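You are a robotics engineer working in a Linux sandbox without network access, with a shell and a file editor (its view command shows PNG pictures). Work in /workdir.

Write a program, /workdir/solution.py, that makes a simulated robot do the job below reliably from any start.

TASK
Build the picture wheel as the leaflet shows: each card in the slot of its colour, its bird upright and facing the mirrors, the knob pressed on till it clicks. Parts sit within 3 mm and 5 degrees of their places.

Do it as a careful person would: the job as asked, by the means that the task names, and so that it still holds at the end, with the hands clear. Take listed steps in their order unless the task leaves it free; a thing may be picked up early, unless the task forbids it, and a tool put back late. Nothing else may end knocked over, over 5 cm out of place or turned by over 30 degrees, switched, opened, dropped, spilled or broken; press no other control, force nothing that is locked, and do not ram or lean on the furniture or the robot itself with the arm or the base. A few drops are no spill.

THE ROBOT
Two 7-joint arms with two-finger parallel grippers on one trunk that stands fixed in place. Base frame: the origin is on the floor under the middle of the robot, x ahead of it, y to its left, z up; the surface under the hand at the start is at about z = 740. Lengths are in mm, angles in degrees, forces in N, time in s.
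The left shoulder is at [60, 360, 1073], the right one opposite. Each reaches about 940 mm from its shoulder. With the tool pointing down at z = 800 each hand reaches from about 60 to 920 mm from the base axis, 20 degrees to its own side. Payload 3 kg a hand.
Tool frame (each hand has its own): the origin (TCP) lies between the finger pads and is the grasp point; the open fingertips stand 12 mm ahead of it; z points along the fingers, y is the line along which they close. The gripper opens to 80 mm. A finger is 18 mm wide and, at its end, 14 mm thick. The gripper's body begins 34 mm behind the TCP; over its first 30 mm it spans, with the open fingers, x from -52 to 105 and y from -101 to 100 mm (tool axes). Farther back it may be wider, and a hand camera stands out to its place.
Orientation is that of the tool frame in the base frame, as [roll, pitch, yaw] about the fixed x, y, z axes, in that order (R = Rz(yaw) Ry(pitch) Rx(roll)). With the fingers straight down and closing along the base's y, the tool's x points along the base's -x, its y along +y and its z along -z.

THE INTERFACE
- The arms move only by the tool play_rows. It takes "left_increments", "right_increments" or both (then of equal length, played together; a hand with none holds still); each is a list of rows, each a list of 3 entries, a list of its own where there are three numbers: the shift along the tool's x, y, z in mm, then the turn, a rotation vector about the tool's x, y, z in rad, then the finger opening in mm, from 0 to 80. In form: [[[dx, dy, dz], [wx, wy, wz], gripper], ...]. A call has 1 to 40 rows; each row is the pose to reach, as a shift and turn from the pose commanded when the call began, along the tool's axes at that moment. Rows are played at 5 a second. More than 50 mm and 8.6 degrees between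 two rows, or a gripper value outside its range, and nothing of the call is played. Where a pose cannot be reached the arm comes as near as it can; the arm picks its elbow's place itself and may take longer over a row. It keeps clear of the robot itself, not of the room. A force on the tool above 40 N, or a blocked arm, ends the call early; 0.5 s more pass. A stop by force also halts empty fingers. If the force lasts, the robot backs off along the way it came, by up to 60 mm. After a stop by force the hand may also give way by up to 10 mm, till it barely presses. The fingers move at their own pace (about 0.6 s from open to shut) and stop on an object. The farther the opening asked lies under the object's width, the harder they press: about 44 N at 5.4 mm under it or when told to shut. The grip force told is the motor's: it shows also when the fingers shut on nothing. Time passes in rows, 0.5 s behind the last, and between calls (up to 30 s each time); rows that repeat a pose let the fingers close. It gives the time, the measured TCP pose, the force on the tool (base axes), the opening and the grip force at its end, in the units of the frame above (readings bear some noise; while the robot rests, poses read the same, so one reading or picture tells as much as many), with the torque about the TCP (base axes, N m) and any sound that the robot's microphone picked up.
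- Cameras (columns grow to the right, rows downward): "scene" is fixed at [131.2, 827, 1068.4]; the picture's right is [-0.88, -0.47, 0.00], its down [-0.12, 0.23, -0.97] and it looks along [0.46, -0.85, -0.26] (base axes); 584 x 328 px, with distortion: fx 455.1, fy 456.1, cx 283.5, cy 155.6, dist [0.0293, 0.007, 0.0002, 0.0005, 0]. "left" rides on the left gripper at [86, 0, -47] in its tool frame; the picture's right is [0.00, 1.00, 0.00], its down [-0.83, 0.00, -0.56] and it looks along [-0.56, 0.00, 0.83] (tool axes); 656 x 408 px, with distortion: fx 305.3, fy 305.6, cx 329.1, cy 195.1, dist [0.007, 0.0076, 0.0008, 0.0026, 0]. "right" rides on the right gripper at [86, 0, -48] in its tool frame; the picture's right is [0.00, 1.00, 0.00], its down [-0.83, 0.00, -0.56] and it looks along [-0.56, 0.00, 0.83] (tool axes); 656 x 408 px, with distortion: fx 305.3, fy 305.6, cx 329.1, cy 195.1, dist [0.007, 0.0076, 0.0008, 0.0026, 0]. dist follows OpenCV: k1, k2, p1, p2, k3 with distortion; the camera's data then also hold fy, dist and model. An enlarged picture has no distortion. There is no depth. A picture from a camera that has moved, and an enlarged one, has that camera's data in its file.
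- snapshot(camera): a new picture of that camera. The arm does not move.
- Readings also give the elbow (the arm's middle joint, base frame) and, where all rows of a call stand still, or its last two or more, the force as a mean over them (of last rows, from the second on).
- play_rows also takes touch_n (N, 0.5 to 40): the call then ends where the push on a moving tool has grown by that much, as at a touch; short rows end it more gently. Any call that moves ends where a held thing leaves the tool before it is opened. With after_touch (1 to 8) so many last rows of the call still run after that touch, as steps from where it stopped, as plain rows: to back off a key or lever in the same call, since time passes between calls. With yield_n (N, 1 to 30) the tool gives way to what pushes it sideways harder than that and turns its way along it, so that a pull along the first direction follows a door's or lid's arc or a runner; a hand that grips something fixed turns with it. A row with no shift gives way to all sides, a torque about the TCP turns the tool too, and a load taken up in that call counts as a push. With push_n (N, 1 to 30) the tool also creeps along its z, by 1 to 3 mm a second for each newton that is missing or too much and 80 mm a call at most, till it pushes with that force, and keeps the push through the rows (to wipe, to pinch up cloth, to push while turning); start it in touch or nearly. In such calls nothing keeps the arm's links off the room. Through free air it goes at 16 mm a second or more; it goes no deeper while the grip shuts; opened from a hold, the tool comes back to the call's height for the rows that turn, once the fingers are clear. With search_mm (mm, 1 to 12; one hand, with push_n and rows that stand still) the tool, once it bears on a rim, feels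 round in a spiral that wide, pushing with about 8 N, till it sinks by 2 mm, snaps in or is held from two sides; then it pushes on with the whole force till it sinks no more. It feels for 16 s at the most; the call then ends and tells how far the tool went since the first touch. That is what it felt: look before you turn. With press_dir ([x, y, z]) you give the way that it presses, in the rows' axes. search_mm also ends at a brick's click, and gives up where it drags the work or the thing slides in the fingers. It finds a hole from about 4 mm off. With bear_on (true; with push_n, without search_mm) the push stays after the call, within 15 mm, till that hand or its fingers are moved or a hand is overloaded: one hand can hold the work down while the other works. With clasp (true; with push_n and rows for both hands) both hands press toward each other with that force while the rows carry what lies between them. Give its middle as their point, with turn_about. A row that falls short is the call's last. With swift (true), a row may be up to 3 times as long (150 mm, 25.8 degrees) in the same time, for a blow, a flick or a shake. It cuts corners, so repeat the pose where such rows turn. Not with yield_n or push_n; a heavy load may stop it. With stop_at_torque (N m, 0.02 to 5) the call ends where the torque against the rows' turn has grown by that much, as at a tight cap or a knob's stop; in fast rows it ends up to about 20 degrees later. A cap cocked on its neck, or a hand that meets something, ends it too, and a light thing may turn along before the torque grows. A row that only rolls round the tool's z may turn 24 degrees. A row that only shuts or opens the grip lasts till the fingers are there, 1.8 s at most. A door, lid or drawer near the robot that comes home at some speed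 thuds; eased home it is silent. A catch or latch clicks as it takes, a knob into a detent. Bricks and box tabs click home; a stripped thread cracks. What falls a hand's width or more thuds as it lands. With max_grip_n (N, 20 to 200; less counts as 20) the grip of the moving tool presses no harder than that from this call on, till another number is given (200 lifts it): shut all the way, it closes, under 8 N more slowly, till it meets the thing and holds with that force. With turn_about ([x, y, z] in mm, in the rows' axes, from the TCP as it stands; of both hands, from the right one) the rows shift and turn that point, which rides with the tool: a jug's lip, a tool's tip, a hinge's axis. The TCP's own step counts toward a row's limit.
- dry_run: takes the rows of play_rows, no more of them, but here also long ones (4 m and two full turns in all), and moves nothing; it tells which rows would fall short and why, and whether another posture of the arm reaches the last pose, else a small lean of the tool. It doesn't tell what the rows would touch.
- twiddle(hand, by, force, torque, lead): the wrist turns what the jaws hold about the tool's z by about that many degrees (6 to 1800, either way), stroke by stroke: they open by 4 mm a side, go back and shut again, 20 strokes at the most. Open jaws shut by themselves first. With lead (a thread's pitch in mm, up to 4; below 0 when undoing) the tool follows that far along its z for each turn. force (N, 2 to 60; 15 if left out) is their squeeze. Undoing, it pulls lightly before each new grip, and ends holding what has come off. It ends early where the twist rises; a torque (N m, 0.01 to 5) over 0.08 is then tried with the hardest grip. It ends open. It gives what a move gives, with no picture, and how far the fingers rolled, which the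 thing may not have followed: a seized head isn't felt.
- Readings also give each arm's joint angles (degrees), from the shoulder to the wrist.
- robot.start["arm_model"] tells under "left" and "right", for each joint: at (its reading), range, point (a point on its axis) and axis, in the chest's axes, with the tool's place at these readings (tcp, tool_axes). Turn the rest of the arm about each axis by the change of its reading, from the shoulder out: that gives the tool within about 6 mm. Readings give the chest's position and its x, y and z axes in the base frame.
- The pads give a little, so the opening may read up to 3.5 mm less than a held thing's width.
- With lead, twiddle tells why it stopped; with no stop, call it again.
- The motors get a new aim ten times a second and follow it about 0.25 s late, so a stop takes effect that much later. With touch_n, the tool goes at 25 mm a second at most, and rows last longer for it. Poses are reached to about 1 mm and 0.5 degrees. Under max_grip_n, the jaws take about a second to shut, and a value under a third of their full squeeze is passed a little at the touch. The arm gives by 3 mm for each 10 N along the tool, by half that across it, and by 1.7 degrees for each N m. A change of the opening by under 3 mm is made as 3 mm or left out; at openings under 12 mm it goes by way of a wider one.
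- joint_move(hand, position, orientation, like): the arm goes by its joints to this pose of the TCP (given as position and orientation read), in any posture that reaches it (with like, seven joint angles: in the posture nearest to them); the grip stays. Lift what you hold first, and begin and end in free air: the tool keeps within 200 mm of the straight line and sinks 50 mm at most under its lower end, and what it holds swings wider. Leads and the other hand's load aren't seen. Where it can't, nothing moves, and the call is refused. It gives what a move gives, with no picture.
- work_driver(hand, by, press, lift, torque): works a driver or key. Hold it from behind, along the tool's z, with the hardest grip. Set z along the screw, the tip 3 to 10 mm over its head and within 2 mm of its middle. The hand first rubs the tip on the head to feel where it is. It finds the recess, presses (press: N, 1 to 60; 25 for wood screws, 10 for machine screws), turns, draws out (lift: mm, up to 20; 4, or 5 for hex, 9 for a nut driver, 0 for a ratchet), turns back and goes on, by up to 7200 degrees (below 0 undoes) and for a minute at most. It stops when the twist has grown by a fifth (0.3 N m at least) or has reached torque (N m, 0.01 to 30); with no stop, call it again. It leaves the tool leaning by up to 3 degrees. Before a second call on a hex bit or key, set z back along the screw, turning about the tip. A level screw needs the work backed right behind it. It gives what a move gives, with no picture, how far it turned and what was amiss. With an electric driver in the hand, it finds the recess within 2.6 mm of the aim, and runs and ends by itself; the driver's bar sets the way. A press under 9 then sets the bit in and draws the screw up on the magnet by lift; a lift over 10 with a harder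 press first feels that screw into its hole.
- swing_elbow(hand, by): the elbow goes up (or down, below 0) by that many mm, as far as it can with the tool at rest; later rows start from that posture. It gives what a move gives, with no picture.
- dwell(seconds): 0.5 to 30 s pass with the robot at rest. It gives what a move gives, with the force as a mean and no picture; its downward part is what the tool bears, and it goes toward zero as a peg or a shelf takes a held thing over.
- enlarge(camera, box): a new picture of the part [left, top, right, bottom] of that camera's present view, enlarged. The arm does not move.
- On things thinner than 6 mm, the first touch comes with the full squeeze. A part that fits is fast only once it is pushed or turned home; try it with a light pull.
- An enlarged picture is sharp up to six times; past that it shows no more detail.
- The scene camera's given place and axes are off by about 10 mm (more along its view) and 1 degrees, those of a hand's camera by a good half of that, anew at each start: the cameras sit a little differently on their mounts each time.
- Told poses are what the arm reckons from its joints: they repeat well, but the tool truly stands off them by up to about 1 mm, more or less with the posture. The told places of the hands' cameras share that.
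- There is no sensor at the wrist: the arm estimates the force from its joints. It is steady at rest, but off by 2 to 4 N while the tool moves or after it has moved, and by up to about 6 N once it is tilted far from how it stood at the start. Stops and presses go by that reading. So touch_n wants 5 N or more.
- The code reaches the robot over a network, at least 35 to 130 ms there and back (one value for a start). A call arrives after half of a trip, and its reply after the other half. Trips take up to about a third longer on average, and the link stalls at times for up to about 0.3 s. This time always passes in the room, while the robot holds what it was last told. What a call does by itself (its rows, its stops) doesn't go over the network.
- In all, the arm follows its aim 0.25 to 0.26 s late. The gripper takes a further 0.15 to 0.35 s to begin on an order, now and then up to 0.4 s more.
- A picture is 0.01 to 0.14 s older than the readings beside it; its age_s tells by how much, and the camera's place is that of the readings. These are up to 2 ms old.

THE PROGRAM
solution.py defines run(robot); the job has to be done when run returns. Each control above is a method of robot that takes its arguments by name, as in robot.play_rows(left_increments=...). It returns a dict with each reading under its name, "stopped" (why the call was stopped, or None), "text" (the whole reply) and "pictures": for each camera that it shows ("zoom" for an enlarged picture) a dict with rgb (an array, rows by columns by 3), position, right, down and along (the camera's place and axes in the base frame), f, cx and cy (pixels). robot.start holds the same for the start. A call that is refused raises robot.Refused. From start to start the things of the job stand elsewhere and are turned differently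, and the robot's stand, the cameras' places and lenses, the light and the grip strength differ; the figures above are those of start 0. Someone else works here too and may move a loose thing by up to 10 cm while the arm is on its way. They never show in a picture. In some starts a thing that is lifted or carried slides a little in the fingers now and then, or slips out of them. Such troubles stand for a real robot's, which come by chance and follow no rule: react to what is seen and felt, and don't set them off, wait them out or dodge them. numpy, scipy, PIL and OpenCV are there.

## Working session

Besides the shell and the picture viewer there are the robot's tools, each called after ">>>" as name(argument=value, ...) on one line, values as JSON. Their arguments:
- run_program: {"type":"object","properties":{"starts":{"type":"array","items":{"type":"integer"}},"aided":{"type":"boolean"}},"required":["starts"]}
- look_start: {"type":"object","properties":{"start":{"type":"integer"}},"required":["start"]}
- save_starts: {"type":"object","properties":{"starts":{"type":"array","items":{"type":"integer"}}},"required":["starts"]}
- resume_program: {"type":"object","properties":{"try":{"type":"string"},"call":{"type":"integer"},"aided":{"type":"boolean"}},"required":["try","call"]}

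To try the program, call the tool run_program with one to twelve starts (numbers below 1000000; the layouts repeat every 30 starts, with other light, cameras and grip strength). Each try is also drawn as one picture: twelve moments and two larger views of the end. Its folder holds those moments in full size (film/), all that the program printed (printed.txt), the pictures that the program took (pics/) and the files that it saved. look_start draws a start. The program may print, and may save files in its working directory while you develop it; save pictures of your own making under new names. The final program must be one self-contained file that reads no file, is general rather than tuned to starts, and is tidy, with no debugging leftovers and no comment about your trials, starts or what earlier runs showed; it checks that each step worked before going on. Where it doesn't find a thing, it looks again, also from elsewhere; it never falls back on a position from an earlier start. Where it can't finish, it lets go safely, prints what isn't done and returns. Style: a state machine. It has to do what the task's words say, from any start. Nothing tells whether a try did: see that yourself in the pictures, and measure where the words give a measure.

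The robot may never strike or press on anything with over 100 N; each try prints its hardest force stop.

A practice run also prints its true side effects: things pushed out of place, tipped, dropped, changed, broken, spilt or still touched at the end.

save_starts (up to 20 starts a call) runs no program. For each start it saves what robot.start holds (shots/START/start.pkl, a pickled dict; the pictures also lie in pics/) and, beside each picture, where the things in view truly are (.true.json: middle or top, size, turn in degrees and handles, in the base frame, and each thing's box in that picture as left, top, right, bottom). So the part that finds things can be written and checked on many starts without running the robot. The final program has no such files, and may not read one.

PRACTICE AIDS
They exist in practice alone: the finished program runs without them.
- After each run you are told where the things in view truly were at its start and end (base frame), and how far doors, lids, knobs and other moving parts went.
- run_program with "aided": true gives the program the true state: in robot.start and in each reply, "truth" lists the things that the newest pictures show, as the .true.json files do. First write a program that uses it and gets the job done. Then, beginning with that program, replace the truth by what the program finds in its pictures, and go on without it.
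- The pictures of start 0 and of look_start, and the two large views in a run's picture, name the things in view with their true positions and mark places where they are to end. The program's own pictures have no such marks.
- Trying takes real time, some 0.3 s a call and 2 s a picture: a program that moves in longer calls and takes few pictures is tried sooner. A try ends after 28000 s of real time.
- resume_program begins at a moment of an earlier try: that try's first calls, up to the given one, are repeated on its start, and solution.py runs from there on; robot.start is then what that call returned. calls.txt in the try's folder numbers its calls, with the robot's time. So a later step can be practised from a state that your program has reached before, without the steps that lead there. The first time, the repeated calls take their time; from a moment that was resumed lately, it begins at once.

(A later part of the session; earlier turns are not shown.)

```bash
cd /workdir && sed -n 380,730p src/h_job.py
```

```text
    def show(self, pitch):
        """Holds the part out over the wheel, and looks at it with both cameras."""
        hand, radius = self.hand, EXTENT[self.name] + 5
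        self.travel(hand, pose(carry(self.scene.at["foot"], Z * 215) + Y * 40 * hand.side, tool_axes(-90 * hand.side, pitch)))
        point = middle_of(self.name, hand.load)
        return [hand.look(point, radius), self.watch(point, radius)]

    def inspect_card(self):
        """Finds which way round a card lies in the fingers."""
        hand = self.hand
        by_faces = abs(hand.hold[1, 0]) > 0.7
        views = self.show(0 if by_faces else 65)
        if by_faces:
            self.travel(hand, hand.tool @ pose(axes=turn(Z, -60 * hand.side)))
        ways = [Body(MODELS[self.name], hand.load @ flip, (2, 2, 2, 3, 3, 3)) for flip in CARD_FLIPS]
        hand.hold = inverse(hand.tool) @ self.scene.recognise(views, self.name, ways, 6).pose
        self.refit_load(views)
        self.in_doubt = False
        return self.consider

    def inspect_knob(self):
        """Finds the hole of the knob in the fingers; unless it can face down, the other hand takes over."""
        hand = self.hand
        if self.hole_seen and lean(hand.hold) > 2 * MOST_LEAN:
            return self.hand_over
        self.hole_seen = False
        for pitch in (65, 0):
            views = self.show(pitch)
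            self.refit_load(views)
            if any(self.note_hole(view, hand.load[:3, 3]) for view in views[::-1]):
                hand.hold = inverse(hand.tool) @ self.scene.at.pop("knob")
                return self.aim if lean(hand.hold) < MOST_LEAN else self.hand_over
        return self.hand_over

    def takeovers(self):
        """Poses of the free hand on the part, in the frame of the hand that has it, each with its cost."""
        hold, steps = self.hand.hold, range(-60, 61, 10)
        if self.name != "knob":
            yield from ((hold @ grip, self.onward(self.other, inverse(grip))) for grip in grips(self.name))
            return
        for about_y, about_x, spin in itertools.product(steps, steps, (90, -90)):
            axes = turn(Y, about_y) @ turn(X, 180 + about_x) @ turn(Z, spin)
            off = angle(axes[:, 2], -hold[:3, 2])
            cost = self.hole_seen * (off / 2 if off < MOST_LEAN - 4 else 35 - off / 10)
            yield pose(hold[:3, 3], axes) @ pose(-Z * GRIPS["knob"][0]), cost + np.hypot(about_y, about_x) / 15

    def best_meeting(self):
        """Poses of both tools, leaning toward each other, in which they can hold the part together."""
        giver, taker = self.hand, self.other
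        tips, palm = cloud(fingers(giver.width), pose()), cloud(PALM, pose())
        best, least = None, np.inf
        for grasp, cost in sorted(self.takeovers(), key=lambda each: each[1]):
            if cost >= least:
                break
            jaws = fingers(round(span(self.name, inverse(grasp) @ giver.hold)[1]))
            on_way = [grasp @ pose(-Z * back) for back in (0, 12, 25)]
            if any(min(clearance(jaws, at, tips) + 5, clearance(jaws + PALM, at, palm), clearance(PALM, at, tips)) < 6 for at in on_way):
                continue
            level = align(Z - grasp[:3, 2], Y * taker.side)
            for spin in range(0, 360, 15):
                axes = turn(Y, spin) @ level
                tool = pose(MEETING + Z * self.scene.table - axes @ giver.hold[:3, 3], axes)
                total = cost
                for hand, at in ((giver, tool), (taker, tool @ grasp)):
                    total += hand.strain(at) + max(0, abs(hand.roll(at) - 47 * hand.side) - 70) / 4
                    total += max(0, angle(at[:3, 2], -Z) - 70) / 10
                if total < least:
                    best, least = (tool, grasp), total
        if best is None:
            raise Trouble(f"the {self.name} cannot be handed over")
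        return best

    def hand_over(self):
        """Passes the part to the other hand, in which it lies another way round."""
        name, giver, taker = self.name, self.hand, self.other
        self.tries[name] += 1
        if self.tries[name] >= MOST_TRIES:
            return self.give_up
        tool, grasp = self.best_meeting()
        hold = inverse(grasp) @ giver.hold
        self.travel(giver, tool)
        self.refit_load([giver.look(middle_of(name, giver.load), EXTENT[name] + 6)])
        self.scene.at[name] = giver.load
        try:
            self.take(taker, hold, 2 * APPROACH)
        except Trouble:
            self.scene.at.pop(name)
            taker.let_go()
            raise
        self.hand, self.other = taker, giver
        giver.let_go()
        giver.move(giver.tool @ pose(-Z * 95))
        return self.consider

    def free_spot(self, radius):
        """A place on the bare table with nothing round it."""
        hand, scene = self.hand, self.scene
        point = scene.at["foot"][:3, 3] + Y * hand.side * 230
        view = self.overlook(hand, point)
        bare, _, places = from_above(view, stain("table", view.rgb), scene.table, 3.0)
        space = 3.0 * cv2.distanceTransform((cv2.blur(bare, (3, 3)) > 0.7).astype(np.uint8), cv2.DIST_L2, 5)
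        score = np.minimum(space, radius) - 0.03 * np.linalg.norm(places - point, axis=-1)
        score -= np.maximum(0, 200 - hand.side * (places[..., 1] - scene.at["foot"][1, 3])) + np.maximum(0, np.abs(places[..., 0] - 540) - 170)
        return places[np.unravel_index(np.argmax(score), score.shape)]

    def set_down(self):
        """Puts the part on the bare table."""
        name, hand, scene = self.name, self.hand, self.scene
        spot = self.free_spot(EXTENT[name] + 50)
        axes = tool_axes(-70 * hand.side) if name == "knob" else align(hand.load[:3, 2], Z) @ hand.tool[:3, :3]
        tool = pose(spot - axes @ hand.hold[:3, 3], axes)
        tool = shifted(tool, Z * (scene.table - lowest(hand.shapes(), tool)))
        self.travel(hand, shifted(tool, Z * 15))
        hand.lower(shifted(tool, -Z * 1.0), touch=6, step=2.5)
        scene.at[name] = hand.load
        hand.let_go()
        return self.locate

    # ------------------------------------------------------------ states: putting a part on

    def mounting_pose(self, hand, hold):
        """The pose of a tool that holds the part at its seat."""
        name, seat = self.name, self.scene.seat(self.name)
        if name == "platter":
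            seat = pose(seat[:3, 3], turn(Z, self.first_slot()))
        turns = (0,) if name in COLOURS + ("platter",) else range(0, 360, 45)
        tools = [seat @ pose(axes=turn(Z, by)) @ inverse(hold) for by in turns]
        return min(tools, key=lambda tool: 0.05 * abs(wrap(yaw_of(tool))) + 9 * hand.strain(shifted(tool, Z * 60)))

    def entry(self):
        """How far above its seat the part begins to go on."""
        return SLOT_DEPTH if self.name in COLOURS else TIP_HEIGHT + UNDERSIDE.get(self.name, 0) - SEAT[self.name]

    def aim(self):
        """Holds the part over its place, and measures both together with the two cameras."""
        name, hand, scene = self.name, self.hand, self.scene
        for _ in range(3):
            self.travel(hand, self.raised(hand, shifted(self.mounting_pose(hand, hand.hold), Z * (self.entry() + 8))))
            middle = middle_of(name, hand.load)
            if name in COLOURS:
                point, radius = (middle + scene.seat(name)[:3, 3]) / 2 + Z * 10, 80
            else:
                point, radius = carry(scene.at["foot"], Z * (95 if name == "platter" else 120)), 100 if name == "platter" else 70
            views = [hand.look(middle if name == "platter" else point, radius if name in COLOURS else EXTENT[name] + 25), self.watch(point, radius)]
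            if name == "platter":
                views.append(self.watch(point, radius, 140 if scene.at["foot"][0, 3] < 520 else 45))
            if self.refit_load(views, scene.wheel(1.2)) < 4:
                return self.insert
        raise Trouble(f"the {name} does not keep still over its place")

    def insert(self):
        name, hand, scene = self.name, self.hand, self.scene
        seated = self.mounting_pose(hand, hand.hold)
        hover = shifted(seated, Z * (self.entry() + 3))
        floor = carry(scene.at["foot"], Z * (TIP_HEIGHT - 29))[2]
        goal = shifted(seated, Z * (-0.7 if name in COLOURS else max(0.0, floor - seated[2, 3])))
        self.on_wheel = True
        if gap(hand.tool, hover) > 15 and hand.lower(shifted(hover, Z * 5), step=5) > 3:
            raise Trouble(f"something is in the way of the {name}")
        hand.settle(hover)
        hand.clicked = self.other.clicked = False
        allowed = 4.5 if name == "knob" else 3.5
        if hand.lower(goal, step=2 if name in COLOURS else 3) > allowed and (name not in COLOURS or self.tries[name] > 0):
            hand.feel_in(9)
        if hand.tool[2, 3] - goal[2, 3] > allowed:
            hand.move(shifted(hover, Z * 8), step=3)
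            raise Trouble(f"the {name} did not go in")
        hand.let_go()
        return self.press if name == "knob" and not hand.clicked else self.check

    def press(self):
        """Presses the knob home with the tips of the shut fingers."""
        hand = self.hand
        top = pose(carry(self.scene.seat("knob"), Z * 24), tool_axes(yaw_of(hand.tool)))
        self.travel(hand, shifted(top, Z * 25))
        hand.grip(1, 20)
        hand.settle(shifted(top, Z * 8), within=0.7)
        hand.lower(top, step=2)
        for force in (14, 22, 30):
            if not hand.clicked:
                hand.stay(10, push_n=force)
        if not hand.clicked:
            hand.move(shifted(hand.tool, -Z * 12), step=1, touch_n=7)
        hand.move(shifted(top, Z * 25), step=8)
        return self.check

    def push_down(self):
        """Pushes bearing or platter home where it has caught on the spindle, from aslant, a finger on each side."""
        name, hand, scene = self.name, self.hand, self.scene
        top = pose(Z * MODELS[name][0].points[:, 2].max())
        home = pose((scene.seat(name) @ top)[:3, 3], tool_axes(hand.heading(scene.at["foot"]) + 180, -53)) @ pose((9.5, 0, -12))
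        above = shifted(home, Z * (gap(scene.at[name], scene.seat(name)) + 7))
        hand.opening = 15.0
        self.travel(hand, above @ pose(-Z * APPROACH))
        hand.settle(above @ pose(-Z * (APPROACH - 10)), within=0.7)
        if hand.lower(above) < 3:
            hand.lower(home, touch=15, step=3)
        hand.move(hand.tool @ pose((0, 0, -45)), step=10)
        return self.check

    def check(self):
        name, hand, scene = self.name, self.hand, self.scene
        point = middle_of(name, scene.seat(name))
        yaw = -hand.side * bearing_of(-scene.seat(name)[:3, 0])
        yaws = sorted((yaw + 45, yaw - 45, yaw + 135, yaw - 135), key=lambda each: abs(wrap(each - 70)) > 100) if name in COLOURS else (0, 50, 130)
        radius = EXTENT[name] + (25 if name != "platter" else 8)
        views = [self.view_of(hand, point, radius, yaws, 240, 5), self.watch(point, radius)]
        scene.at.pop(name, None)
        part = scene.seated_fit(views, name)
        self.on_wheel = False
        if name == "knob" and part.quality > GOOD and not (hand.clicked or self.other.clicked):
            self.tries[name] += 1
            proud = gap(part.pose, scene.seat(name)) > 1.2
            if self.tries[name] < MOST_TRIES and (proud or self.tries[name] < 3):
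                return self.press
        if not scene.is_seated(name, part):
            if part.quality < GOOD:
                raise Trouble(f"the {name} is not on the wheel")
            print(f"{name}: it does not sit right")
            self.tries[name] += 1
            scene.at[name] = part.pose
            if self.tries[name] >= MOST_TRIES:
                return self.give_up
            threaded = name in ("bearing", "platter") and part.place[2] < scene.table + TIP_HEIGHT - 24
            return self.press if name == "knob" else self.push_down if threaded else self.grasp
        if name == "platter":
            scene.at["foot"] = pose(scene.at["foot"][:3, 3], turn(Z, bearing_of(part.pose[:3, 0])))
        scene.set_built(scene.built + [name])
        return self.next_step

    # ------------------------------------------------------------ states: the wheel as a whole

    def serves(self, azimuth, margin=0):
        """Whether the right hand can put a card into a slot that lies this way from the spindle."""
        slots = [pose(self.scene.at["foot"][:3, 3], turn(Z, azimuth + off)) @ self.scene.on_foot("red") for off in (-margin, margin)]
        tools = [slot @ pose(Z * (GRIPS["red"][0] + up), tool_axes(-90)) for slot in slots for up in (0, 85)]
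        return abs(wrap(azimuth + 15)) < 115 - margin and max(map(self.right.strain, tools)) == 0

    def first_slot(self):
        """The way that a slot should lie from the spindle, for the hand to serve it and up to three after it."""
        def run(azimuth):
            return np.cumprod([self.serves(azimuth - 45 * k, 8) for k in range(4)]).sum()
        return max(np.arange(67.5, -125, -7.5), key=run)

    def twist_drum(self, by, back):
        """Takes the drum by its collar, turns it, and turns it back by a little."""
        top = carry(self.scene.at["foot"], Z * (SEAT["drum"] + 66))
        hand = min((self.right, self.left), key=lambda each: each.strain(pose(top, tool_axes(-80 * each.side))))
        collar = pose(top, tool_axes(-80 * hand.side - by / 2))
        hand.opening = 40.0
        self.travel(hand, shifted(collar, Z * 25))
        hand.settle(shifted(collar, Z * 20), within=0.7)
        if hand.lower(collar) > 2.5:
            raise Trouble("the fingers met something on their way to the drum's collar")
        hand.grip(0, 20)
        start = hand.tool
        hand.move(*[pose(start[:3, 3], turn(Z, each) @ start[:3, :3]) for each in (by / 2, by, by - back)], rest=1)
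        hand.let_go()

    def turn_wheel(self):
        """Brings the next slot round to where the hand can serve it and the three after it."""
        scene = self.scene
        self.find(self.right, "foot")
        by = wrap(self.first_slot() - bearing_of(-scene.seat(self.name)[:3, 0]) - 10) + 10
        self.twist_drum(by + 4 * np.sign(by), 4 * np.sign(by))
        scene.at["foot"] = scene.at["foot"] @ pose(axes=turn(Z, by))
        self.find(self.right, "foot")
        if not self.serves(bearing_of(-scene.seat(self.name)[:3, 0])):
            raise Trouble("the wheel did not come round")
        return self.next_step

    def straighten(self, colour):
        """Sets a card that leans in its slot upright, by a pinch at its top."""
        tools = [self.scene.seat(colour) @ pose(Z * 55, tool_axes(yaw)) for yaw in (90, -90)]
        hand, tool = min(itertools.product((self.right, self.left), tools),
                         key=lambda way: way[0].strain(way[1]) + way[0].side + abs(way[0].roll(way[1])) / 100)
        hand.opening = 22.0
        self.travel(hand, shifted(tool, Z * 20))
        hand.settle(shifted(tool, Z * 14))
        if hand.lower(tool, step=3) > 2.5:
            raise Trouble(f"the fingers met something on their way to the {colour} card")
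        hand.grip(0, 20)
        hand.let_go()

    def review(self):
        """Looks over all that is built; what is amiss is put right or done again."""
        scene = self.scene
        point = carry(scene.at["foot"], Z * 75)
        views = [self.look_from(self.right, at, point, 95) for at in self.vantages(self.right, point, (170, 80, -10, 35, 125), 280, 0)[:3]]
        views.append(self.watch(point, 85))
        self.wheel_lost = fit(views, [scene.wheel(1.5)], 4, scene.bodies(but="foot"), loose=0.6).quality < GOOD
        if self.wheel_lost:
            self.reviewed.clear()
            raise Trouble("the wheel is not where it was")
        mends = []
        for name in [each for each in scene.built if each not in ("bearing", "platter")]:
            part = scene.seated_fit(views, name)
            skew = wrap(bearing_of(part.pose[:3, 0]) - bearing_of(scene.seat(name)[:3, 0]), 45)
            if not scene.is_seated(name, part):
                print(f"{name}: it is no longer in its place")
                scene.set_built([each for each in scene.built if each != name])
                self.on_wheel = True
                self.tries[name] += 1
                self.reviewed.clear()
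                return self.next_step if self.tries[name] < MOST_TRIES else self.give_up
            if name in COLOURS and angle(part.pose[:3, 2], Z) > 3:
                mends.append((name, self.straighten, (name,)))
            elif name == "drum" and abs(skew) > 2.6 and "knob" not in scene.built:
                mends.append((name, self.twist_drum, (-skew, 0)))
        mends = [mend for mend in mends if self.tries[mend[0]] < MOST_TRIES - 2]
        for name, mend, arguments in mends:
            self.tries[name] += 1
            mend(*arguments)
        return self.review if mends else self.next_step

    # ------------------------------------------------------------ states: when it goes wrong, and the end

    def recover(self):
        hand, scene = self.hand, self.scene
        if not self.calibrated:
            return self.survey
        if not hand.part and hand.opening == 0:
            if self.name not in scene.at and self.name not in scene.built:
                scene.at[self.name] = pose(hand.tool[:3, 3] * (1, 1, 0) + Z * (scene.table + BOARD))
                self.on_wheel = np.linalg.norm((hand.tool - scene.at["foot"])[:2, 3]) < 110
            hand.let_go()
        if self.wheel_lost:
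            self.park(hand)
            self.find(self.other, "foot")
            self.wheel_lost = False
        return self.consider if hand.part else self.next_step

    def give_up(self):
        if self.hand.part:
            self.set_down()
        return self.finish

    def finish(self):
        for hand in (self.right, self.left):
            self.park(hand)
        return self.report

    def report(self):
        undone = [name for name in ORDER if name not in self.scene.built]
        print("Not done: " + ", ".join(undone) if undone else "The picture wheel is built.")


def run(robot):
    Job(robot).run()
```

```bash
cd /workdir && cat src/d_fit.py src/e_find.py
```

```text
# ---------------------------------------------------------------- fitting outlines to pictures

EDGE_DOUBT = 0.0006  # blur and glare make an outline look wider or narrower by about this angle (rad)


class Mount:
    """Where a camera sits on its hand, and how that hand's readings lie in the common frame."""

    def __init__(self, picture, tcp):
        self.told = camera_axes(picture).T @ (np.asarray(picture["position"]) - tcp)
        self.reset()

    def reset(self):
        self.place, self.axes, self.offset = self.told, np.eye(3), np.zeros(3)


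def camera_axes(picture):
    left, _, right = np.linalg.svd(np.column_stack([picture[k] for k in ("right", "down", "along")]))
    return left @ right


class View:
    """An undistorted picture with its camera; hidden lists the bodies known to stand in the way."""

    def __init__(self, picture, tcp, mount, hidden=()):
        self.rgb = cv2.GaussianBlur(np.asarray(picture["rgb"], np.float32), (0, 0), 0.6)
        self.f, self.middle = picture["f"], np.array([picture["cx"], picture["cy"]])
        self.told, self.tcp, self.mount, self.hidden = camera_axes(picture), np.asarray(tcp, float), mount, list(hidden)
        self.size = np.array(self.rgb.shape[1::-1])
        self.error = np.zeros(6)

    @property
    def place(self):
        return self.tcp + self.mount.offset + self.told @ self.mount.place + self.error[:3]

    @property
    def axes(self):
        return Rotation.from_rotvec(self.error[3:]).as_matrix() @ self.told @ self.mount.axes

    def project(self, points):
        local = (np.asarray(points, float) - self.place) @ self.axes
        return self.middle + self.f * local[..., :2] / np.maximum(local[..., 2:], 1.0)

    def rays(self, pixels):
        flat = (np.asarray(pixels, float) - self.middle) / self.f
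        return np.concatenate([flat, np.ones_like(flat[..., :1])], -1) @ self.axes.T

    def on_level(self, pixels, z):
        rays = self.rays(pixels)
        return self.place + rays * (z - self.place[2]) / np.minimum(rays[..., 2:], -1e-3)

    def scale(self, point):
        """Pixels to the millimetre at a point."""
        return self.f / max((point - self.place) @ self.axes[:, 2], 20.0)

    def shows(self, pixels, margin=3):
        return np.all((pixels >= margin) & (pixels <= self.size - 1 - margin), axis=-1)

    def colours(self, pixels):
        grid = np.asarray(pixels, np.float32)
        rows = grid.reshape(grid.shape[0], -1, 2)
        found = cv2.remap(self.rgb, rows, None, cv2.INTER_LINEAR, borderMode=cv2.BORDER_REPLICATE)
        return found.reshape(grid.shape[:-1] + (3,))


class Body:
    """Shapes at a pose. slack says how far that may be off: mm along and degrees about its axes."""

    def __init__(self, shapes, at, slack=(0,) * 6):
        self.shapes, self.pose, self.slack = shapes, np.array(at, float), np.array(slack, float)
        self.quality, self.support = 0.0, 0

    @property
    def place(self):
        return self.pose[:3, 3]


def unhidden(eye, points, bodies, but=None):
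    """Which points an eye sees past the solids of these bodies."""
    seen = np.ones(len(points), bool)
    lengths = np.linalg.norm(points - eye, axis=1)
    reach = 1 - 0.8 / lengths
    for body in bodies:
        back = inverse(body.pose)
        start = carry(back, eye)
        rays = carry(back, points) - start
        centres = np.array([shape.centre for shape in body.shapes]) - start
        misses = np.sum(centres ** 2, axis=1) - np.max((rays @ centres.T / lengths[:, None]) ** 2, axis=0, initial=0)
        for shape, miss in zip(body.shapes, misses):
            if shape is but or shape.planes is None or miss > shape.radius ** 2:
                continue
            rate = rays @ shape.planes[:, :3].T
            cut = -(shape.planes[:, :3] @ start + shape.planes[:, 3]) / np.where(np.abs(rate) < 1e-9, 1e-9, rate)
            enter = np.where(rate < -1e-9, cut, 0.0).max(axis=1)
            leave = np.where(rate >= -1e-9, cut, np.inf).min(axis=1)
            seen &= ~((enter < leave) & (enter < reach))
    return seen


def outline(view, body, others):
    """Samples of a body's visible outline: for each shape its points, pixels and outward normals."""
    eye, found = view.place, []
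    glancing = 79 < angle(body.pose[:3, 0], eye - body.place) < 90
    for shape in body.shapes:
        if shape.mark is None or shape.glancing == (not glancing):
            continue
        points = carry(body.pose, shape.points)
        if ((points - eye) @ view.axes[:, 2]).min() < 15:
            continue
        if shape.facing is not None and angle(body.pose[:3, :3] @ shape.facing, eye - points[0]) > 80:
            continue
        pixels = view.project(points)
        first = cv2.convexHull(pixels.astype(np.float32), returnPoints=False)[:, 0]
        second = np.roll(first, -1)
        sides = pixels[second] - pixels[first]
        lengths = np.linalg.norm(sides, axis=1) + 1e-9
        count = int(np.clip(lengths.sum() / 5, 20, 120))
        cuts = np.maximum(np.round(lengths / lengths.sum() * count), lengths > 2.5).astype(int)
        if cuts.sum() < 16:
            cuts = np.maximum(cuts, 1)
        side = np.repeat(np.arange(len(first)), cuts)
        share = np.concatenate([(np.arange(n) + 0.5) / n for n in cuts if n])[:, None]
        samples = points[first[side]] * (1 - share) + points[second[side]] * share
        normals = sides[side][:, ::-1] * (1, -1) / lengths[side, None]
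        spots = view.project(samples)
        normals *= np.sign(np.sum(normals * (spots - pixels.mean(axis=0)), axis=1))[:, None]
        keep = view.shows(spots)
        keep[keep] = unhidden(eye, samples[keep], [body] + others + view.hidden, but=shape)
        if keep.any():
            found.append((shape, samples[keep], spots[keep], normals[keep]))
    return found


def edge_profiles(view, mark, spots, normals, reach):
    """Along each normal, from -reach to reach: how well the colours on both sides fit, and the slope."""
    steps = np.arange(-reach - 3, reach + 4)
    grid = spots[:, None] + normals[:, None] * steps[None, :, None]
    aside = 1.3 * normals[:, None, ::-1] * (1, -1)
    colours = (view.colours(grid) + view.colours(grid + aside) + view.colours(grid - aside)) / 3
    if mark == "any":
        contrast = 4 * np.linalg.norm(logs(colours[:, :-4]) - logs(colours[:, 4:]), axis=2)
    else:
        level = cue(mark, colours)
        contrast = level[:, :-4] - level[:, 4:]
    slope = np.linalg.norm(colours[:, 1:-3] - colours[:, 3:-1], axis=2)
    return np.clip(contrast, 0, 1) * view.shows(grid[:, 2:-2], 1), slope


def best_shift(view, samples, reach):
    """The shift in the picture, up to reach pixels, that lays an outline best on its edges."""
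    levels = []
    for shape, _, spots, normals in samples:
        contrast, slope = edge_profiles(view, shape.mark, spots, normals, reach)
        levels.append(contrast * slope / (slope + 6))
    level = np.vstack(levels).astype(np.float32)
    normals = np.vstack([s[3] for s in samples])
    width = 2 * max(1, reach // 16) + 1
    level = cv2.blur(cv2.dilate(level, np.ones((1, width), np.uint8)), (width, 1))
    steps = np.linspace(-reach, reach, min(2 * reach + 1, 41))
    shifts = np.array([(u, v) for u in steps for v in steps if u * u + v * v <= reach * reach])
    index = np.round(normals @ shifts.T).astype(int) + reach + 1
    score = np.take_along_axis(level, index, axis=1).mean(axis=0)
    return shifts[np.argmax(score - 0.03 * np.sum(shifts ** 2, axis=1) / reach ** 2)]


def match_edges(view, samples, window, shift=(0, 0)):
    """For each sample the distance to the best edge within the window, and that edge's worth."""
    offsets, worths = [], []
    for shape, _, spots, normals in samples:
        lead = normals @ np.asarray(shift, float)
        contrast, slope = edge_profiles(view, shape.mark, spots + normals * lead[:, None], normals, window)
        before, here, after = slope[:, :-2], slope[:, 1:-1], slope[:, 2:]
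        worth = contrast[:, 1:-1] * here / (here + 6) * ((here >= before) & (here > after))
        steps = np.arange(-window, window + 1)
        best = np.argmax(worth * np.exp(-0.8 * (steps / window) ** 2), axis=1)
        rows = np.arange(len(best))
        bend = (2 * here - before - after)[rows, best]
        fine = np.clip(0.5 * (after - before)[rows, best] / np.maximum(bend, 1e-3), -0.5, 0.5)
        offsets.append(lead + steps[best] + fine)
        worths.append(worth[rows, best])
    return np.concatenate(offsets), np.concatenate(worths)


def fit(views, bodies, reach=5.0, among=(), loose=0.15, calibrate=None, rounds=6):
    """Moves the bodies, within their slack, till their outlines lie on the edges in all views.

    reach is how far to search at first (mm), among what else may hide them, loose how far each view's
    place may be off (one number, or one for each view). With calibrate, that mount is adjusted too.
    Each body gets its quality, the share of its outline that lies on an edge, and its support, the
    number of such samples.
    """
    for view in views:
        view.error = np.zeros(6)
    degree = np.radians(1)
    spread = [body.slack * ((1,) * 3 + (degree,) * 3) for body in bodies]
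    spread += [np.repeat((each, 0.04 * degree), 3) for each in np.broadcast_to(loose, len(views))]
    spread += [np.repeat((8.0, 1.2 * degree), 3) * (calibrate is not None)]
    moves = 6 * len(spread)
    spread += [[EDGE_DOUBT * view.f for view in views]] * len(bodies)
    spread = np.concatenate(spread) + 1e-7
    total = np.zeros(len(spread))
    for step in range(rounds + 1):
        jacobians, offsets, weights, bounds = [], [], [], []
        for b, body in enumerate(bodies):
            hits = counted = 0
            for v, view in enumerate(views):
                samples = outline(view, body, [other for other in (*bodies, *among) if other is not body])
                if not samples:
                    continue
                scale = view.scale(body.place)
                window = int(max(3, round(np.clip(0.5 * reach * scale, 4, 14) * 0.6 ** step)))
                shift = best_shift(view, samples, int(np.clip(reach * scale, 4, 90))) if step == 0 else (0, 0)
                offset, worth = match_edges(view, samples, window, shift)
                bias = np.clip(np.median(offset), -1.5 * EDGE_DOUBT * view.f, 1.5 * EDGE_DOUBT * view.f)
                hits += np.sum((worth > 0.15) & (np.abs(offset - bias) < max(1.3, 0.2 * scale)))
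                counted += len(offset)
                points, spots, normals = (np.vstack([s[k] for s in samples]) for k in (1, 2, 3))
                depth = (points - view.place) @ view.axes[:, 2]
                outward = np.sum(normals * (spots - view.middle), axis=1)
                pull = np.column_stack([view.f * normals, -outward]) @ view.axes.T / depth[:, None]
                swing = np.cross(points - view.place, pull)
                jacobian = np.zeros((len(points), len(spread)))
                jacobian[:, 6 * b:6 * b + 3] = pull @ body.pose[:3, :3]
                jacobian[:, 6 * b + 3:6 * b + 6] = np.cross(points - body.place, pull) @ body.pose[:3, :3]
                column = 6 * (len(bodies) + v)
                jacobian[:, column:column + 6] = -np.hstack([pull, swing])
                jacobian[:, moves - 6:moves] = -np.hstack([pull @ view.told, swing @ view.axes])
                jacobian[:, moves + b * len(views) + v] = 1
                jacobians.append(jacobian)
                offsets.append(offset)
                weights.append(np.where(worth > 0.1, worth, 0) * min(1.0, 80 / len(offset)) * 2)
                bounds.append(np.full(len(offset), max(0.7, 0.25 * window, 0.08 * scale)))
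            body.quality, body.support = hits / max(counted, 12), int(hits)
        if step == rounds or not jacobians:
            return bodies[0]
        jacobian = np.vstack(jacobians) * spread
        offset, weight, bound = np.concatenate(offsets), np.concatenate(weights), np.concatenate(bounds)
        robust = np.ones(len(offset)) if step == 0 else 1 / (1 + (offset / (3 * bound)) ** 2)
        for _ in range(5):
            weighted = jacobian.T * (weight * robust)
            change = np.linalg.solve(weighted @ jacobian + np.eye(len(spread)), weighted @ offset - total)
            robust = 1 / (1 + ((offset - jacobian @ change) / (2 * bound)) ** 2) ** 2
        total[:moves] += change[:moves]
        change = (change * spread)[:moves].reshape(-1, 6)
        for body, move in zip(bodies, change):
            body.pose = body.pose @ pose(move[:3], Rotation.from_rotvec(move[3:]).as_matrix())
        for view, move in zip(views, change[len(bodies):]):
            view.error += move
        if calibrate is not None:
            calibrate.place = calibrate.place + change[-1, :3]
            calibrate.axes = calibrate.axes @ Rotation.from_rotvec(change[-1, 3:]).as_matrix()


# ---------------------------------------------------------------- finding things in one picture

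WORKSPACE = ((230.0, 960.0), (-620.0, 620.0))
LEAFLET_WIDTH = 420.0
GOOD = 0.5


def stain(name, rgb):
    """How much each pixel, from 0 to 1, has the colour of the named thing."""
    if name in COLOURS:
        return cue(name, rgb)
    log = logs(rgb)
    warm, blue, light = log[..., 0] - log[..., 1], log[..., 2] - log[..., 1], rgb.max(axis=-1)
    table = (warm < 0.02) & (warm > -0.42) & (blue < 0.1) & (blue > -0.42)
    usual = np.median(light[table]) if table.mean() > 0.03 else 120.0
    brass = (blue < -0.8) & (warm > 0.15) & (warm < 0.75)
    if name == "table":
        found = table
    elif name == "paper":
        found = (np.abs(warm - 0.04) < 0.1) & (np.abs(blue + 0.02) < 0.12) & (light > 1.2 * usual)
    elif name == "foot":
        found = (warm > 0.3) & (warm < 0.85) & (blue > -0.85) & (blue < -0.15) & (light < 1.6 * usual)
    elif name == "bearing":
        found = brass
    elif name == "knob":
        found = (warm > 0.8) & (blue > -0.6) & (blue < 0.15)
    else:
        found = (light < 1.15 * usual) & (warm > -0.02) & (warm < 0.4) & (blue > -0.28) & (blue < 0.3)
        found |= brass & (name == "drum")
    return found.astype(np.float32)


def from_above(view, picture, z, cell):
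    """A one-channel picture laid onto a level: the map, where it is known, and its cells' places."""
    xs, ys = (np.arange(low, high, cell) for low, high in WORKSPACE)
    places = np.stack([*np.meshgrid(xs, ys, indexing="ij"), np.full((len(xs), len(ys)), z)], axis=-1)
    pixels = view.project(places).astype(np.float32)
    known = view.shows(pixels, 0) & ((places - view.place) @ view.axes[:, 2] > 20)
    return cv2.remap(picture, pixels, None, cv2.INTER_LINEAR) * known, known, places


def covered(view, bodies):
    """Marks the pixels that these bodies take up."""
    mask = np.zeros(view.rgb.shape[:2], np.uint8)
    for body in bodies:
        for shape in body.shapes:
            pixels = np.clip(view.project(carry(body.pose, shape.points)), -2e4, 2e4)
            cv2.fillConvexPoly(mask, cv2.convexHull(pixels.round().astype(np.int32)), 1)
    return cv2.dilate(mask, np.ones((5, 5), np.uint8)) > 0


def disc_filter(radius):
    steps = np.arange(-int(radius) - 1, int(radius) + 2)
    kernel = (np.hypot(*np.meshgrid(steps, steps)) <= radius).astype(np.float32)
    return kernel / kernel.sum()


def spots_of(view, name, z, radius, count, where):
    """Places on a level where a round patch of the thing's colour stands out in the marked pixels, the best first."""
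    cell = max(1.5, radius / 12)
    picture = stain(name, view.rgb) * where
    if name in COLOURS:
        picture = cv2.GaussianBlur(picture, (0, 0), 1.5)
    laid, _, places = from_above(view, picture, z, cell)
    inner, outer = (cv2.filter2D(laid, -1, disc_filter(radius * k / cell)) for k in (1, 1.4))
    score = inner - (1.96 * outer - inner) / 0.96
    found = []
    while len(found) < count and score.max() > (0.012 if name in COLOURS else 0.15):
        row, column = np.unravel_index(np.argmax(score), score.shape)
        found.append(places[row, column])
        cv2.circle(score, (int(column), int(row)), int(1.3 * radius / cell), 0.0, -1)
    return found


def red_first(views, platter, hidden):
    """Turns a platter's pose by eighths till its slots have their colours; tells how well they do."""
    rim = box((-5.5, 5.5), np.linspace(-20, 20, 6), (SLOT_DEPTH,))
    votes, seen = np.zeros((8, 8)), np.zeros(8)
    for view in views:
        for k, slot in enumerate(SLOTS):
            points = carry(platter.pose @ slot, rim)
            points = points[view.shows(view.project(points)) & unhidden(view.place, points, hidden + view.hidden)]
            if len(points):
                rgb = view.colours(view.project(points))
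                votes[k] += [cue(colour, rgb).sum() for colour in COLOURS]
                seen[k] += len(points)
    scores = [np.trace(np.roll(votes, -k, axis=0)) for k in range(8)]
    platter.pose = platter.pose @ pose(axes=turn(Z, -45 * int(np.argmax(scores))))
    return max(scores) / max(seen.sum(), 12)


def find_leaflet(views, table):
    """A wedge that holds the standing leaflet, from the near edge of its paper; None if unseen."""
    points = []
    for view in views:
        paper = cv2.morphologyEx(stain("paper", view.rgb), cv2.MORPH_OPEN, np.ones((3, 3), np.uint8))
        laid, _, places = from_above(view, paper, table, 3.0)
        green = from_above(view, stain("table", view.rgb), table, 3.0)[0]
        before = cv2.blur(green, (1, 5), anchor=(0, 4))
        edge = (np.roll(laid, -2, axis=0) > 0.5) & (before > 0.7)
        edge[-2:] = False
        points.append(places[edge])
    points = np.vstack(points)[:, :2]
    best, most = None, 40
    for heading in np.arange(-40, 40.1, 1.0):
        depth = points @ toward(heading)[:2]
        counts, bounds = np.histogram(depth, np.arange(300, 1100, 4.0))
        counts = np.convolve(counts, np.ones(2), "valid")
        if counts.max() > most:
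            best, most = (heading, bounds[np.argmax(counts) + 1]), counts.max()
    if best is None:
        return None
    local = points @ turn(Z, best[0])[:2, :2]
    along = np.sort(local[np.abs(local[:, 0] - best[1]) < 6, 1])
    counts = np.searchsorted(along, along + LEAFLET_WIDTH + 8) - np.arange(len(along))
    low, high = np.percentile(along[np.argmax(counts):][:counts.max()], (1, 99))
    spare = max(10.0, LEAFLET_WIDTH - (high - low))
    ends = (low - spare, high + spare)
    wedge = np.vstack([box((0, 200), ends, (0,)), box((170, 200), ends, (268,))])
    return Body([Shape(wedge)], pose(toward(best[0]) * best[1] + Z * table, turn(Z, best[0])))


def clutter(view, tool, inner, outer, table):
    """How much of the fingers' sweep the picture shows on sharp edges (pegs, holders) or on a board too high for them."""
    side = [(x, s * y, 12.0) for s in (1, -1) for x in np.linspace(-10.5, 10.5, 15) for y in np.arange(inner, outer, 1.2)]
    points = carry(tool, side)
    pixels = np.vstack([view.project(points * (1, 1, 0) + Z * (table + z)) for z in (BOARD, 2 * BOARD)])
    step = max(1.5, 0.5 * view.scale(tool[:3, 3]))
    around = logs(view.colours(pixels[:, None] + np.array([(1, 0), (-1, 0), (0, 1), (0, -1)]) * step))
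    slope = np.hypot(*(np.abs(around[:, k] - around[:, k + 1]).max(axis=1) for k in (0, 2)))
    board = (stain("table", view.colours(pixels)) == 0) & (points[:, 2].min() < table + BOARD + 0.7)
    return float(np.mean((slope > 0.2) | board))


def find_hole(view, centre):
    """The direction in which the knob's hole opens and how plainly it shows in this view."""
    eye = unit(view.place - centre)
    ways = sphere(1.0, 900)
    ways = ways[ways @ eye > np.cos(np.radians(66))]
    for spacing in (None, 2.5, 1.0):
        if spacing is not None:
            steps = np.radians(spacing) * np.arange(-3, 4)
            ways = (box(steps, steps, (1,)) / np.sqrt(1 + np.add.outer(steps ** 2, steps ** 2).reshape(-1, 1))) @ align(Z, best).T
        across = np.cross(ways, unit(np.cross(eye, (0.3, 0.5, 0.8))))
        across /= np.linalg.norm(across, axis=1, keepdims=True)
        frames = np.stack([across, np.cross(ways, across), ways], axis=1)
        levels = []
        for radius, height in ((1.4, 10.0), (2.7, 10.0), (5.6, 10.6)):
            points = centre + ring(radius, height, 16) @ frames
            seen = unhidden(view.place, points.reshape(-1, 3), view.hidden).reshape(-1, 16)
            seen &= (points - centre) @ eye > 2
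            levels.append(np.where(seen, logs(view.colours(view.project(points)))[..., 0], np.nan))
        step = np.minimum(levels[2] - np.fmax(levels[0], levels[1]), 1.0)
        usable = np.isfinite(step).sum(axis=1) >= 11
        ranked = np.sort(np.where(np.isfinite(step), step, 0.3), axis=1)
        score = np.where(usable, 0.6 * ranked[:, :6].mean(axis=1) + 0.4 * ranked.mean(axis=1), -1)
        best = ways[np.argmax(score)]
    return best, float(score.max())
```

```bash
cd /workdir && cat dev/hooks.py dev/build.py dev/ed.py; ls tmp | head -80; ls runs | tail -30
```

```text
# ================= dev hooks (not part of the final program)
import pickle as _pk, time as _time, traceback as _tb
np.set_printoptions(precision=1, suppress=True, linewidth=200)
_TN = {'foot': 'walnut wheel foot', 'bearing': 'brass bearing', 'platter': 'slotted platter', 'drum': 'mirror drum', 'knob': 'ball knob'}
_LOG, _TRUTH, _OUT = [], {}, []
def _say(*a):
    _OUT.append(' '.join(str(x) for x in a))
    if globals().get('_LIVE'): print(_OUT[-1])
class _Rec:
    def __init__(s, r): s.r, s.start, s.Refused, s.clock = r, r.start, r.Refused, 0; _LOG.append(('start', {}, r.start))
    def __getattr__(s, m):
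        def call(**kw):
            try: rep = getattr(s.r, m)(**kw)
            except s.Refused as e:
                _LOG.append((m, kw, str(e))); _say('  REFUSED', e); raise
            lite = dict(rep)
            if 'pictures' in rep: lite['pictures'] = {k: {a: b for a, b in p.items() if a != 'rgb'} for k, p in rep['pictures'].items()}
            _LOG.append((m, kw, lite)); s.clock = rep.get('clock', s.clock)
            for t in rep.get('truth') or []: _TRUTH[t['name']] = (t, len(_LOG) - 1)
            if m != 'enlarge':
                extra = [l for l in rep['text'].split('\n') if not l.startswith(('left_', 'right_', 'chest', 'clock', 'stops so far')) and 'joints allow' not in l and l.strip()]
                if extra:
                    h = 'left' if 'left_increments' in kw else 'right'
                    _say('  #%d' % (len(_LOG) - 1), h, rep.get(h + '_position'), 'F', rep.get(h + '_wrist_force'), 'w', rep.get(h + '_grip_width'), ' | '.join(extra)[:200])
            return rep
        return call
def _vs(name, at):
    t, n = _TRUTH.get(_TN.get(name, name + ' bird card'), (None, 0))
    if t is None or n < len(_LOG) - 3: return ''
    mid = {'foot': 59.5, 'bearing': 0, 'platter': 14, 'drum': 31, 'knob': 0}.get(name, 26)
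    per = {'platter': 360, 'drum': 45}.get(name, 360); off = {'platter': 90, 'drum': 0}.get(name, -90)
    yaw = '' if name in ('foot', 'bearing', 'knob') else 'dyaw %.1f' % wrap(bearing_of(at[:3, 0]) - t['yaw'] - off, per)
    return 'ERR %s tilt %.0f/%s %s' % (carry(at, Z * mid) - t['centre'], angle(at[:3, 2], Z), t['tilt'], yaw)
def _wrap(cls, m, after):
    f = getattr(cls, m)
    def g(s, *a, **k):
        r = f(s, *a, **k); after(s, r, *a, **k); return r
    setattr(cls, m, g)
_wrap(Job, 'measure', lambda s, r, hand, name, rough: _say('  measure', name, r, s.scene.at[name][:3, 3] if r else rough[:3, 3], _vs(name, s.scene.at[name]) if r else '', 'q %.2f' % _LASTFIT[0][0].quality))
def _rel(s):
    a, b = _TRUTH.get(_TN.get(s.name, s.name + ' bird card')), _TRUTH.get(_TN['foot'])
    if not a or not b: return ''
    mid = {'bearing': 0, 'platter': 14, 'drum': 31, 'knob': 0}.get(s.name, 26)
    return 'REL %s' % (carry(s.hand.load, Z * mid) - a[0]['centre'] - carry(s.scene.at['foot'], Z * 59.5) + b[0]['centre'])
_wrap(Job, 'refit_load', lambda s, r, *a, **k: _say('  load moved %.1f' % r, 'hold', s.hand.hold[:3, 3], 'lean %.1f' % angle(s.hand.hold[:3, 2], -Z), _rel(s), 'q', [round(float(b.quality), 2) for b in _LASTFIT[0]]))
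_wrap(Scene, 'seated_fit', lambda s, r, views, name: _say('  at seat', name, 'q %.2f' % r.quality, 'off', (inverse(s.seat(name)) @ r.pose)[:3, 3], 'lean %.1f' % angle(r.pose[:3, 2], Z), 'yaw %.1f' % wrap(bearing_of(r.pose[:3, 0]) - bearing_of(s.seat(name)[:3, 0]), 45), _vs(name, r.pose)))
_wrap(Job, 'calibrate', lambda s, r, hand: _say('  calibrated', hand.name, hand.eye[:3, 3], s.scene.at['foot'][:3, 3], _vs('foot', s.scene.at['foot']), 'q %.2f' % _LASTFIT[0][0].quality))
_wrap(Job, 'best_grasp', lambda s, r, h, n: r[1] is not None and _say('  grasp at', h.name, r[1][:3, 3], 'yaw %.0f' % wrap(yaw_of(r[1])), 'lean %.0f' % angle(r[1][:3, 2], -Z), 'cost %.0f' % r[0]))
_wrap(Job, 'best_meeting', lambda s, r: _say('  meeting: giver yaw %.0f lean %.0f, taker yaw %.0f lean %.0f' % (yaw_of(r[0]), angle(r[0][:3, 2], -Z), yaw_of(r[0] @ r[1]), angle((r[0] @ r[1])[:3, 2], -Z)), 'alpha %.0f -> %.0f' % (angle(s.hand.hold[:3, 2], -Z), angle(r[1][:3, 2], -s.hand.hold[:3, 2]))))
_wrap(Job, 'take', lambda s, r, hand, *a: _say('  took', hand.name, hand.width, hand.read('wrist_force'), hand.read('joint angles')))
_wrap(Job, 'straighten', lambda s, r, c: _say('  straightened', c))
_wrap(Job, 'twist_drum', lambda s, r, by, back: _say('  twisted drum %.1f' % by))
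_wrap(Hand, 'lower', lambda s, r, *a, **k: _say('  lower left %.1f' % r, 'F', s.read('wrist_force')))
_wrap(Hand, 'raise_elbow', lambda s, r, at: _say('  elbow', s.name, _LOG[-2][2].get(s.name + '_joint angles'), '->', s.read('joint angles')))
_wrap(Hand, 'stay', lambda s, r, n, **k: 'push_n' in k and _say('  pushed', s.read('position'), s.read('wrist_force'), s.clicked))
_LASTFIT = [None]; _FITS = []
_fit = fit
def fit(views, bodies, *a, **k):
    r = _fit(views, bodies, *a, **k); _LASTFIT[0] = bodies
    if globals().get('_LIVE'): _FITS.append((len(_LOG) - 1 - _SKEW[0], views, [Body(b.shapes, b.pose) for b in bodies], [b.quality for b in bodies], list(k.get('among', a[1] if len(a) > 1 else ())), [v.error.copy() for v in views]))
    return r
_fh = find_hole
def find_hole(view, centre):
    w, sc = _fh(view, centre); _say('  hole', w * 10, 'alpha %.0f score %.2f' % (angle(w, -Z), sc), _TRUTH.get('ball knob', ({},))[0].get('tilt')); return w, sc
_SNAPS = []; _DEFAULTS = dict(blocked=[], in_doubt=False)
import copy as _copy
def _snap(j):
    plain = lambda o, skip: {k: v for k, v in vars(o).items() if k not in skip}
    lf = j.scene.leaflet
    return _copy.deepcopy(dict(job=plain(j, ('left', 'right', 'hand', 'other', 'scene', 'views')), hand=j.hand.name, scene=plain(j.scene, ('leaflet', 'wheel_shapes')),
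        leaflet=None if lf is None else (lf.shapes[0].points, lf.pose), hands={h.name: (plain(h, ('robot', 'readings', 'mount')), vars(h.mount)) for h in (j.left, j.right)}))
def _restore(robot, d):
    j = Job.__new__(Job); readings = [robot.start]
    if not globals().get('_RESUMED_READING') is None and 'left_position' not in robot.start: readings = [_RESUMED_READING]
    for n, (hv, mv) in d['hands'].items():
        h = Hand.__new__(Hand); vars(h).update(hv); h.robot, h.readings = robot, readings; h.shoulder = np.array([60., 360 * h.side, 1073]); h.clicked = hv.get('clicked', False); h.stuck = hv.get('stuck', False); h.mount = Mount.__new__(Mount); vars(h.mount).update(mv); setattr(j, n, h)
    j.scene = Scene(); vars(j.scene).update(d['scene']); j.scene.set_built(j.scene.built)
    if d['leaflet']: j.scene.leaflet = Body([Shape(d['leaflet'][0])], d['leaflet'][1])
    vars(j).update(globals().get('_DEFAULTS', {})); vars(j).update(d['job']); j.views = []; j.hand = getattr(j, d['hand']); j.other = j.partner(j.hand)
    return j
def _state(m):
    f = getattr(Job, m)
    def g(s):
        _say('[%s %s] #%d t=%.0f' % (m, s.name, len(_LOG) - 1, s.left.robot.clock))
        _SNAPS.append((len(_LOG) - 1, m, _snap(s)))
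        try: return f(s)
        except Trouble as e:
            _say('  TROUBLE', e, '#%d' % (len(_LOG) - 1), 'q', [round(float(b.quality), 2) for b in _LASTFIT[0] or []]); raise
    setattr(Job, m, g)
for _m in 'survey locate grasp inspect_card inspect_knob set_down aim insert check turn_wheel review recover give_up finish press hand_over push_down'.split():
    if hasattr(Job, _m): _state(_m)
_RESUMES = []
def _pick(robot):
    global _RESUME, _RESUMED_READING
    if _RESUMES: _RESUME, _RESUMED_READING, _ = min(_RESUMES, key=lambda e: abs(e[2] - robot.start['clock']))
def run(robot):
    global _JOB
    _pick(robot)
    rec = _Rec(robot); t0 = _time.process_time()
    try:
        if globals().get('_RESUME'):
            _JOB = _restore(rec, _RESUME[2]); _JOB.run(getattr(_JOB, _RESUME[1]))
        else:
            _JOB = Job(rec); _JOB.run()
    except Exception as e:
        if globals().get('_LIVE'): raise
        _say(_tb.format_exc()); print(_tb.format_exc()[-600:])
    finally:
        if not globals().get('_LIVE'):
            _pk.dump(_LOG, open('rec.pkl', 'wb')); _pk.dump(_SNAPS, open('snaps.pkl', 'wb')); open('trace.txt', 'w').write('\n'.join(_OUT) + '\n')
            print('calls', len(_LOG), 'clock', rec.clock, 'cpu %.0f' % (_time.process_time() - t0))
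"""build.py [final] [RUN@CALL[@state] ...] [extra.py]"""
import sys,glob,re,pickle,base64
s=''.join(open(f).read() if i==0 else '\n'+open(f).read() for i,f in enumerate(sorted(glob.glob('/workdir/src/*.py'))))
s=re.sub(r'\n{4,}','\n\n\n',s).rstrip()+'\n'
if 'final' not in sys.argv: s+=open('/workdir/dev/hooks.py').read()
def resume_text(run,call,state=None):
    snap=[x for x in pickle.load(open(f'/workdir/runs/{run}/snaps.pkl','rb')) if x[0]==call and state in (None,x[1])][-1]
    L=pickle.load(open(f'/workdir/runs/{run}/rec.pkl','rb'))
    last=[{k:v for k,v in e[2].items() if k.startswith(('left_','right_'))} for e in L[:call+1] if isinstance(e[2],dict) and 'left_position' in e[2]][-1]
    print('resume at',snap[:2])
    clock=[e[2]['clock'] for e in L[:call+1] if isinstance(e[2],dict) and 'clock' in e[2]][-1]
    return '\nimport base64\n_RESUMES.append(_pk.loads(base64.b64decode(%r)))\n'%base64.b64encode(pickle.dumps((snap,last,clock)))
if __name__=='__main__':
    A=sys.argv[1:]
    for a in A:
        if '@' in a:
            f=a.split('@'); s+=resume_text(f[0],int(f[1]),f[2] if len(f)>2 else None)
    for a in A:
        if a.endswith('.py'): s+=open(a).read()
    open('/workdir/solution.py','w').write(s); compile(s,'solution.py','exec'); print(len(s.split('\n')),'lines')
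J,E,F,H,S,A,C,M=('/workdir/src/'+n for n in ('h_job.py','e_find.py','d_fit.py','f_hand.py','g_scene.py','a_head.py','c_parts.py','b_models.py'))
K='/workdir/dev/hooks.py'
def sub(path, old, new):
    s=open(path).read()
    assert s.count(old)==1, (path, old[:70], s.count(old))
    open(path,'w').write(s.replace(old,new))
def cut(path, start, end, new):
    s=open(path).read(); assert s.count(start)==1,(start,s.count(start)); a=s.index(start); b=s.index(end,a+1)
    open(path,'w').write(s[:a]+new+s[b:])
a.png
b.png
c.png
c.py
card.txt
chk.py
d1.py
e1.py
e2.py
e3.py
e4.py
e5.py
exp1.py
h2.py
h3.py
hues.pkl
hues3.pkl
rc2.py
scenes.png
sol012.py
t_fs.py
t_meet.py
018_start8
019_start4
020_start8
021_start4
022_start0
023_start3
024_start1
024_start10
024_start11
024_start12
024_start14
024_start19
024_start26
024_start27
024_start5
024_start6
024_start7
024_start9
025_start1
025_start10
025_start13
025_start14
025_start15
025_start16
025_start17
025_start20
025_start21
025_start26
025_start27
025_start9
```

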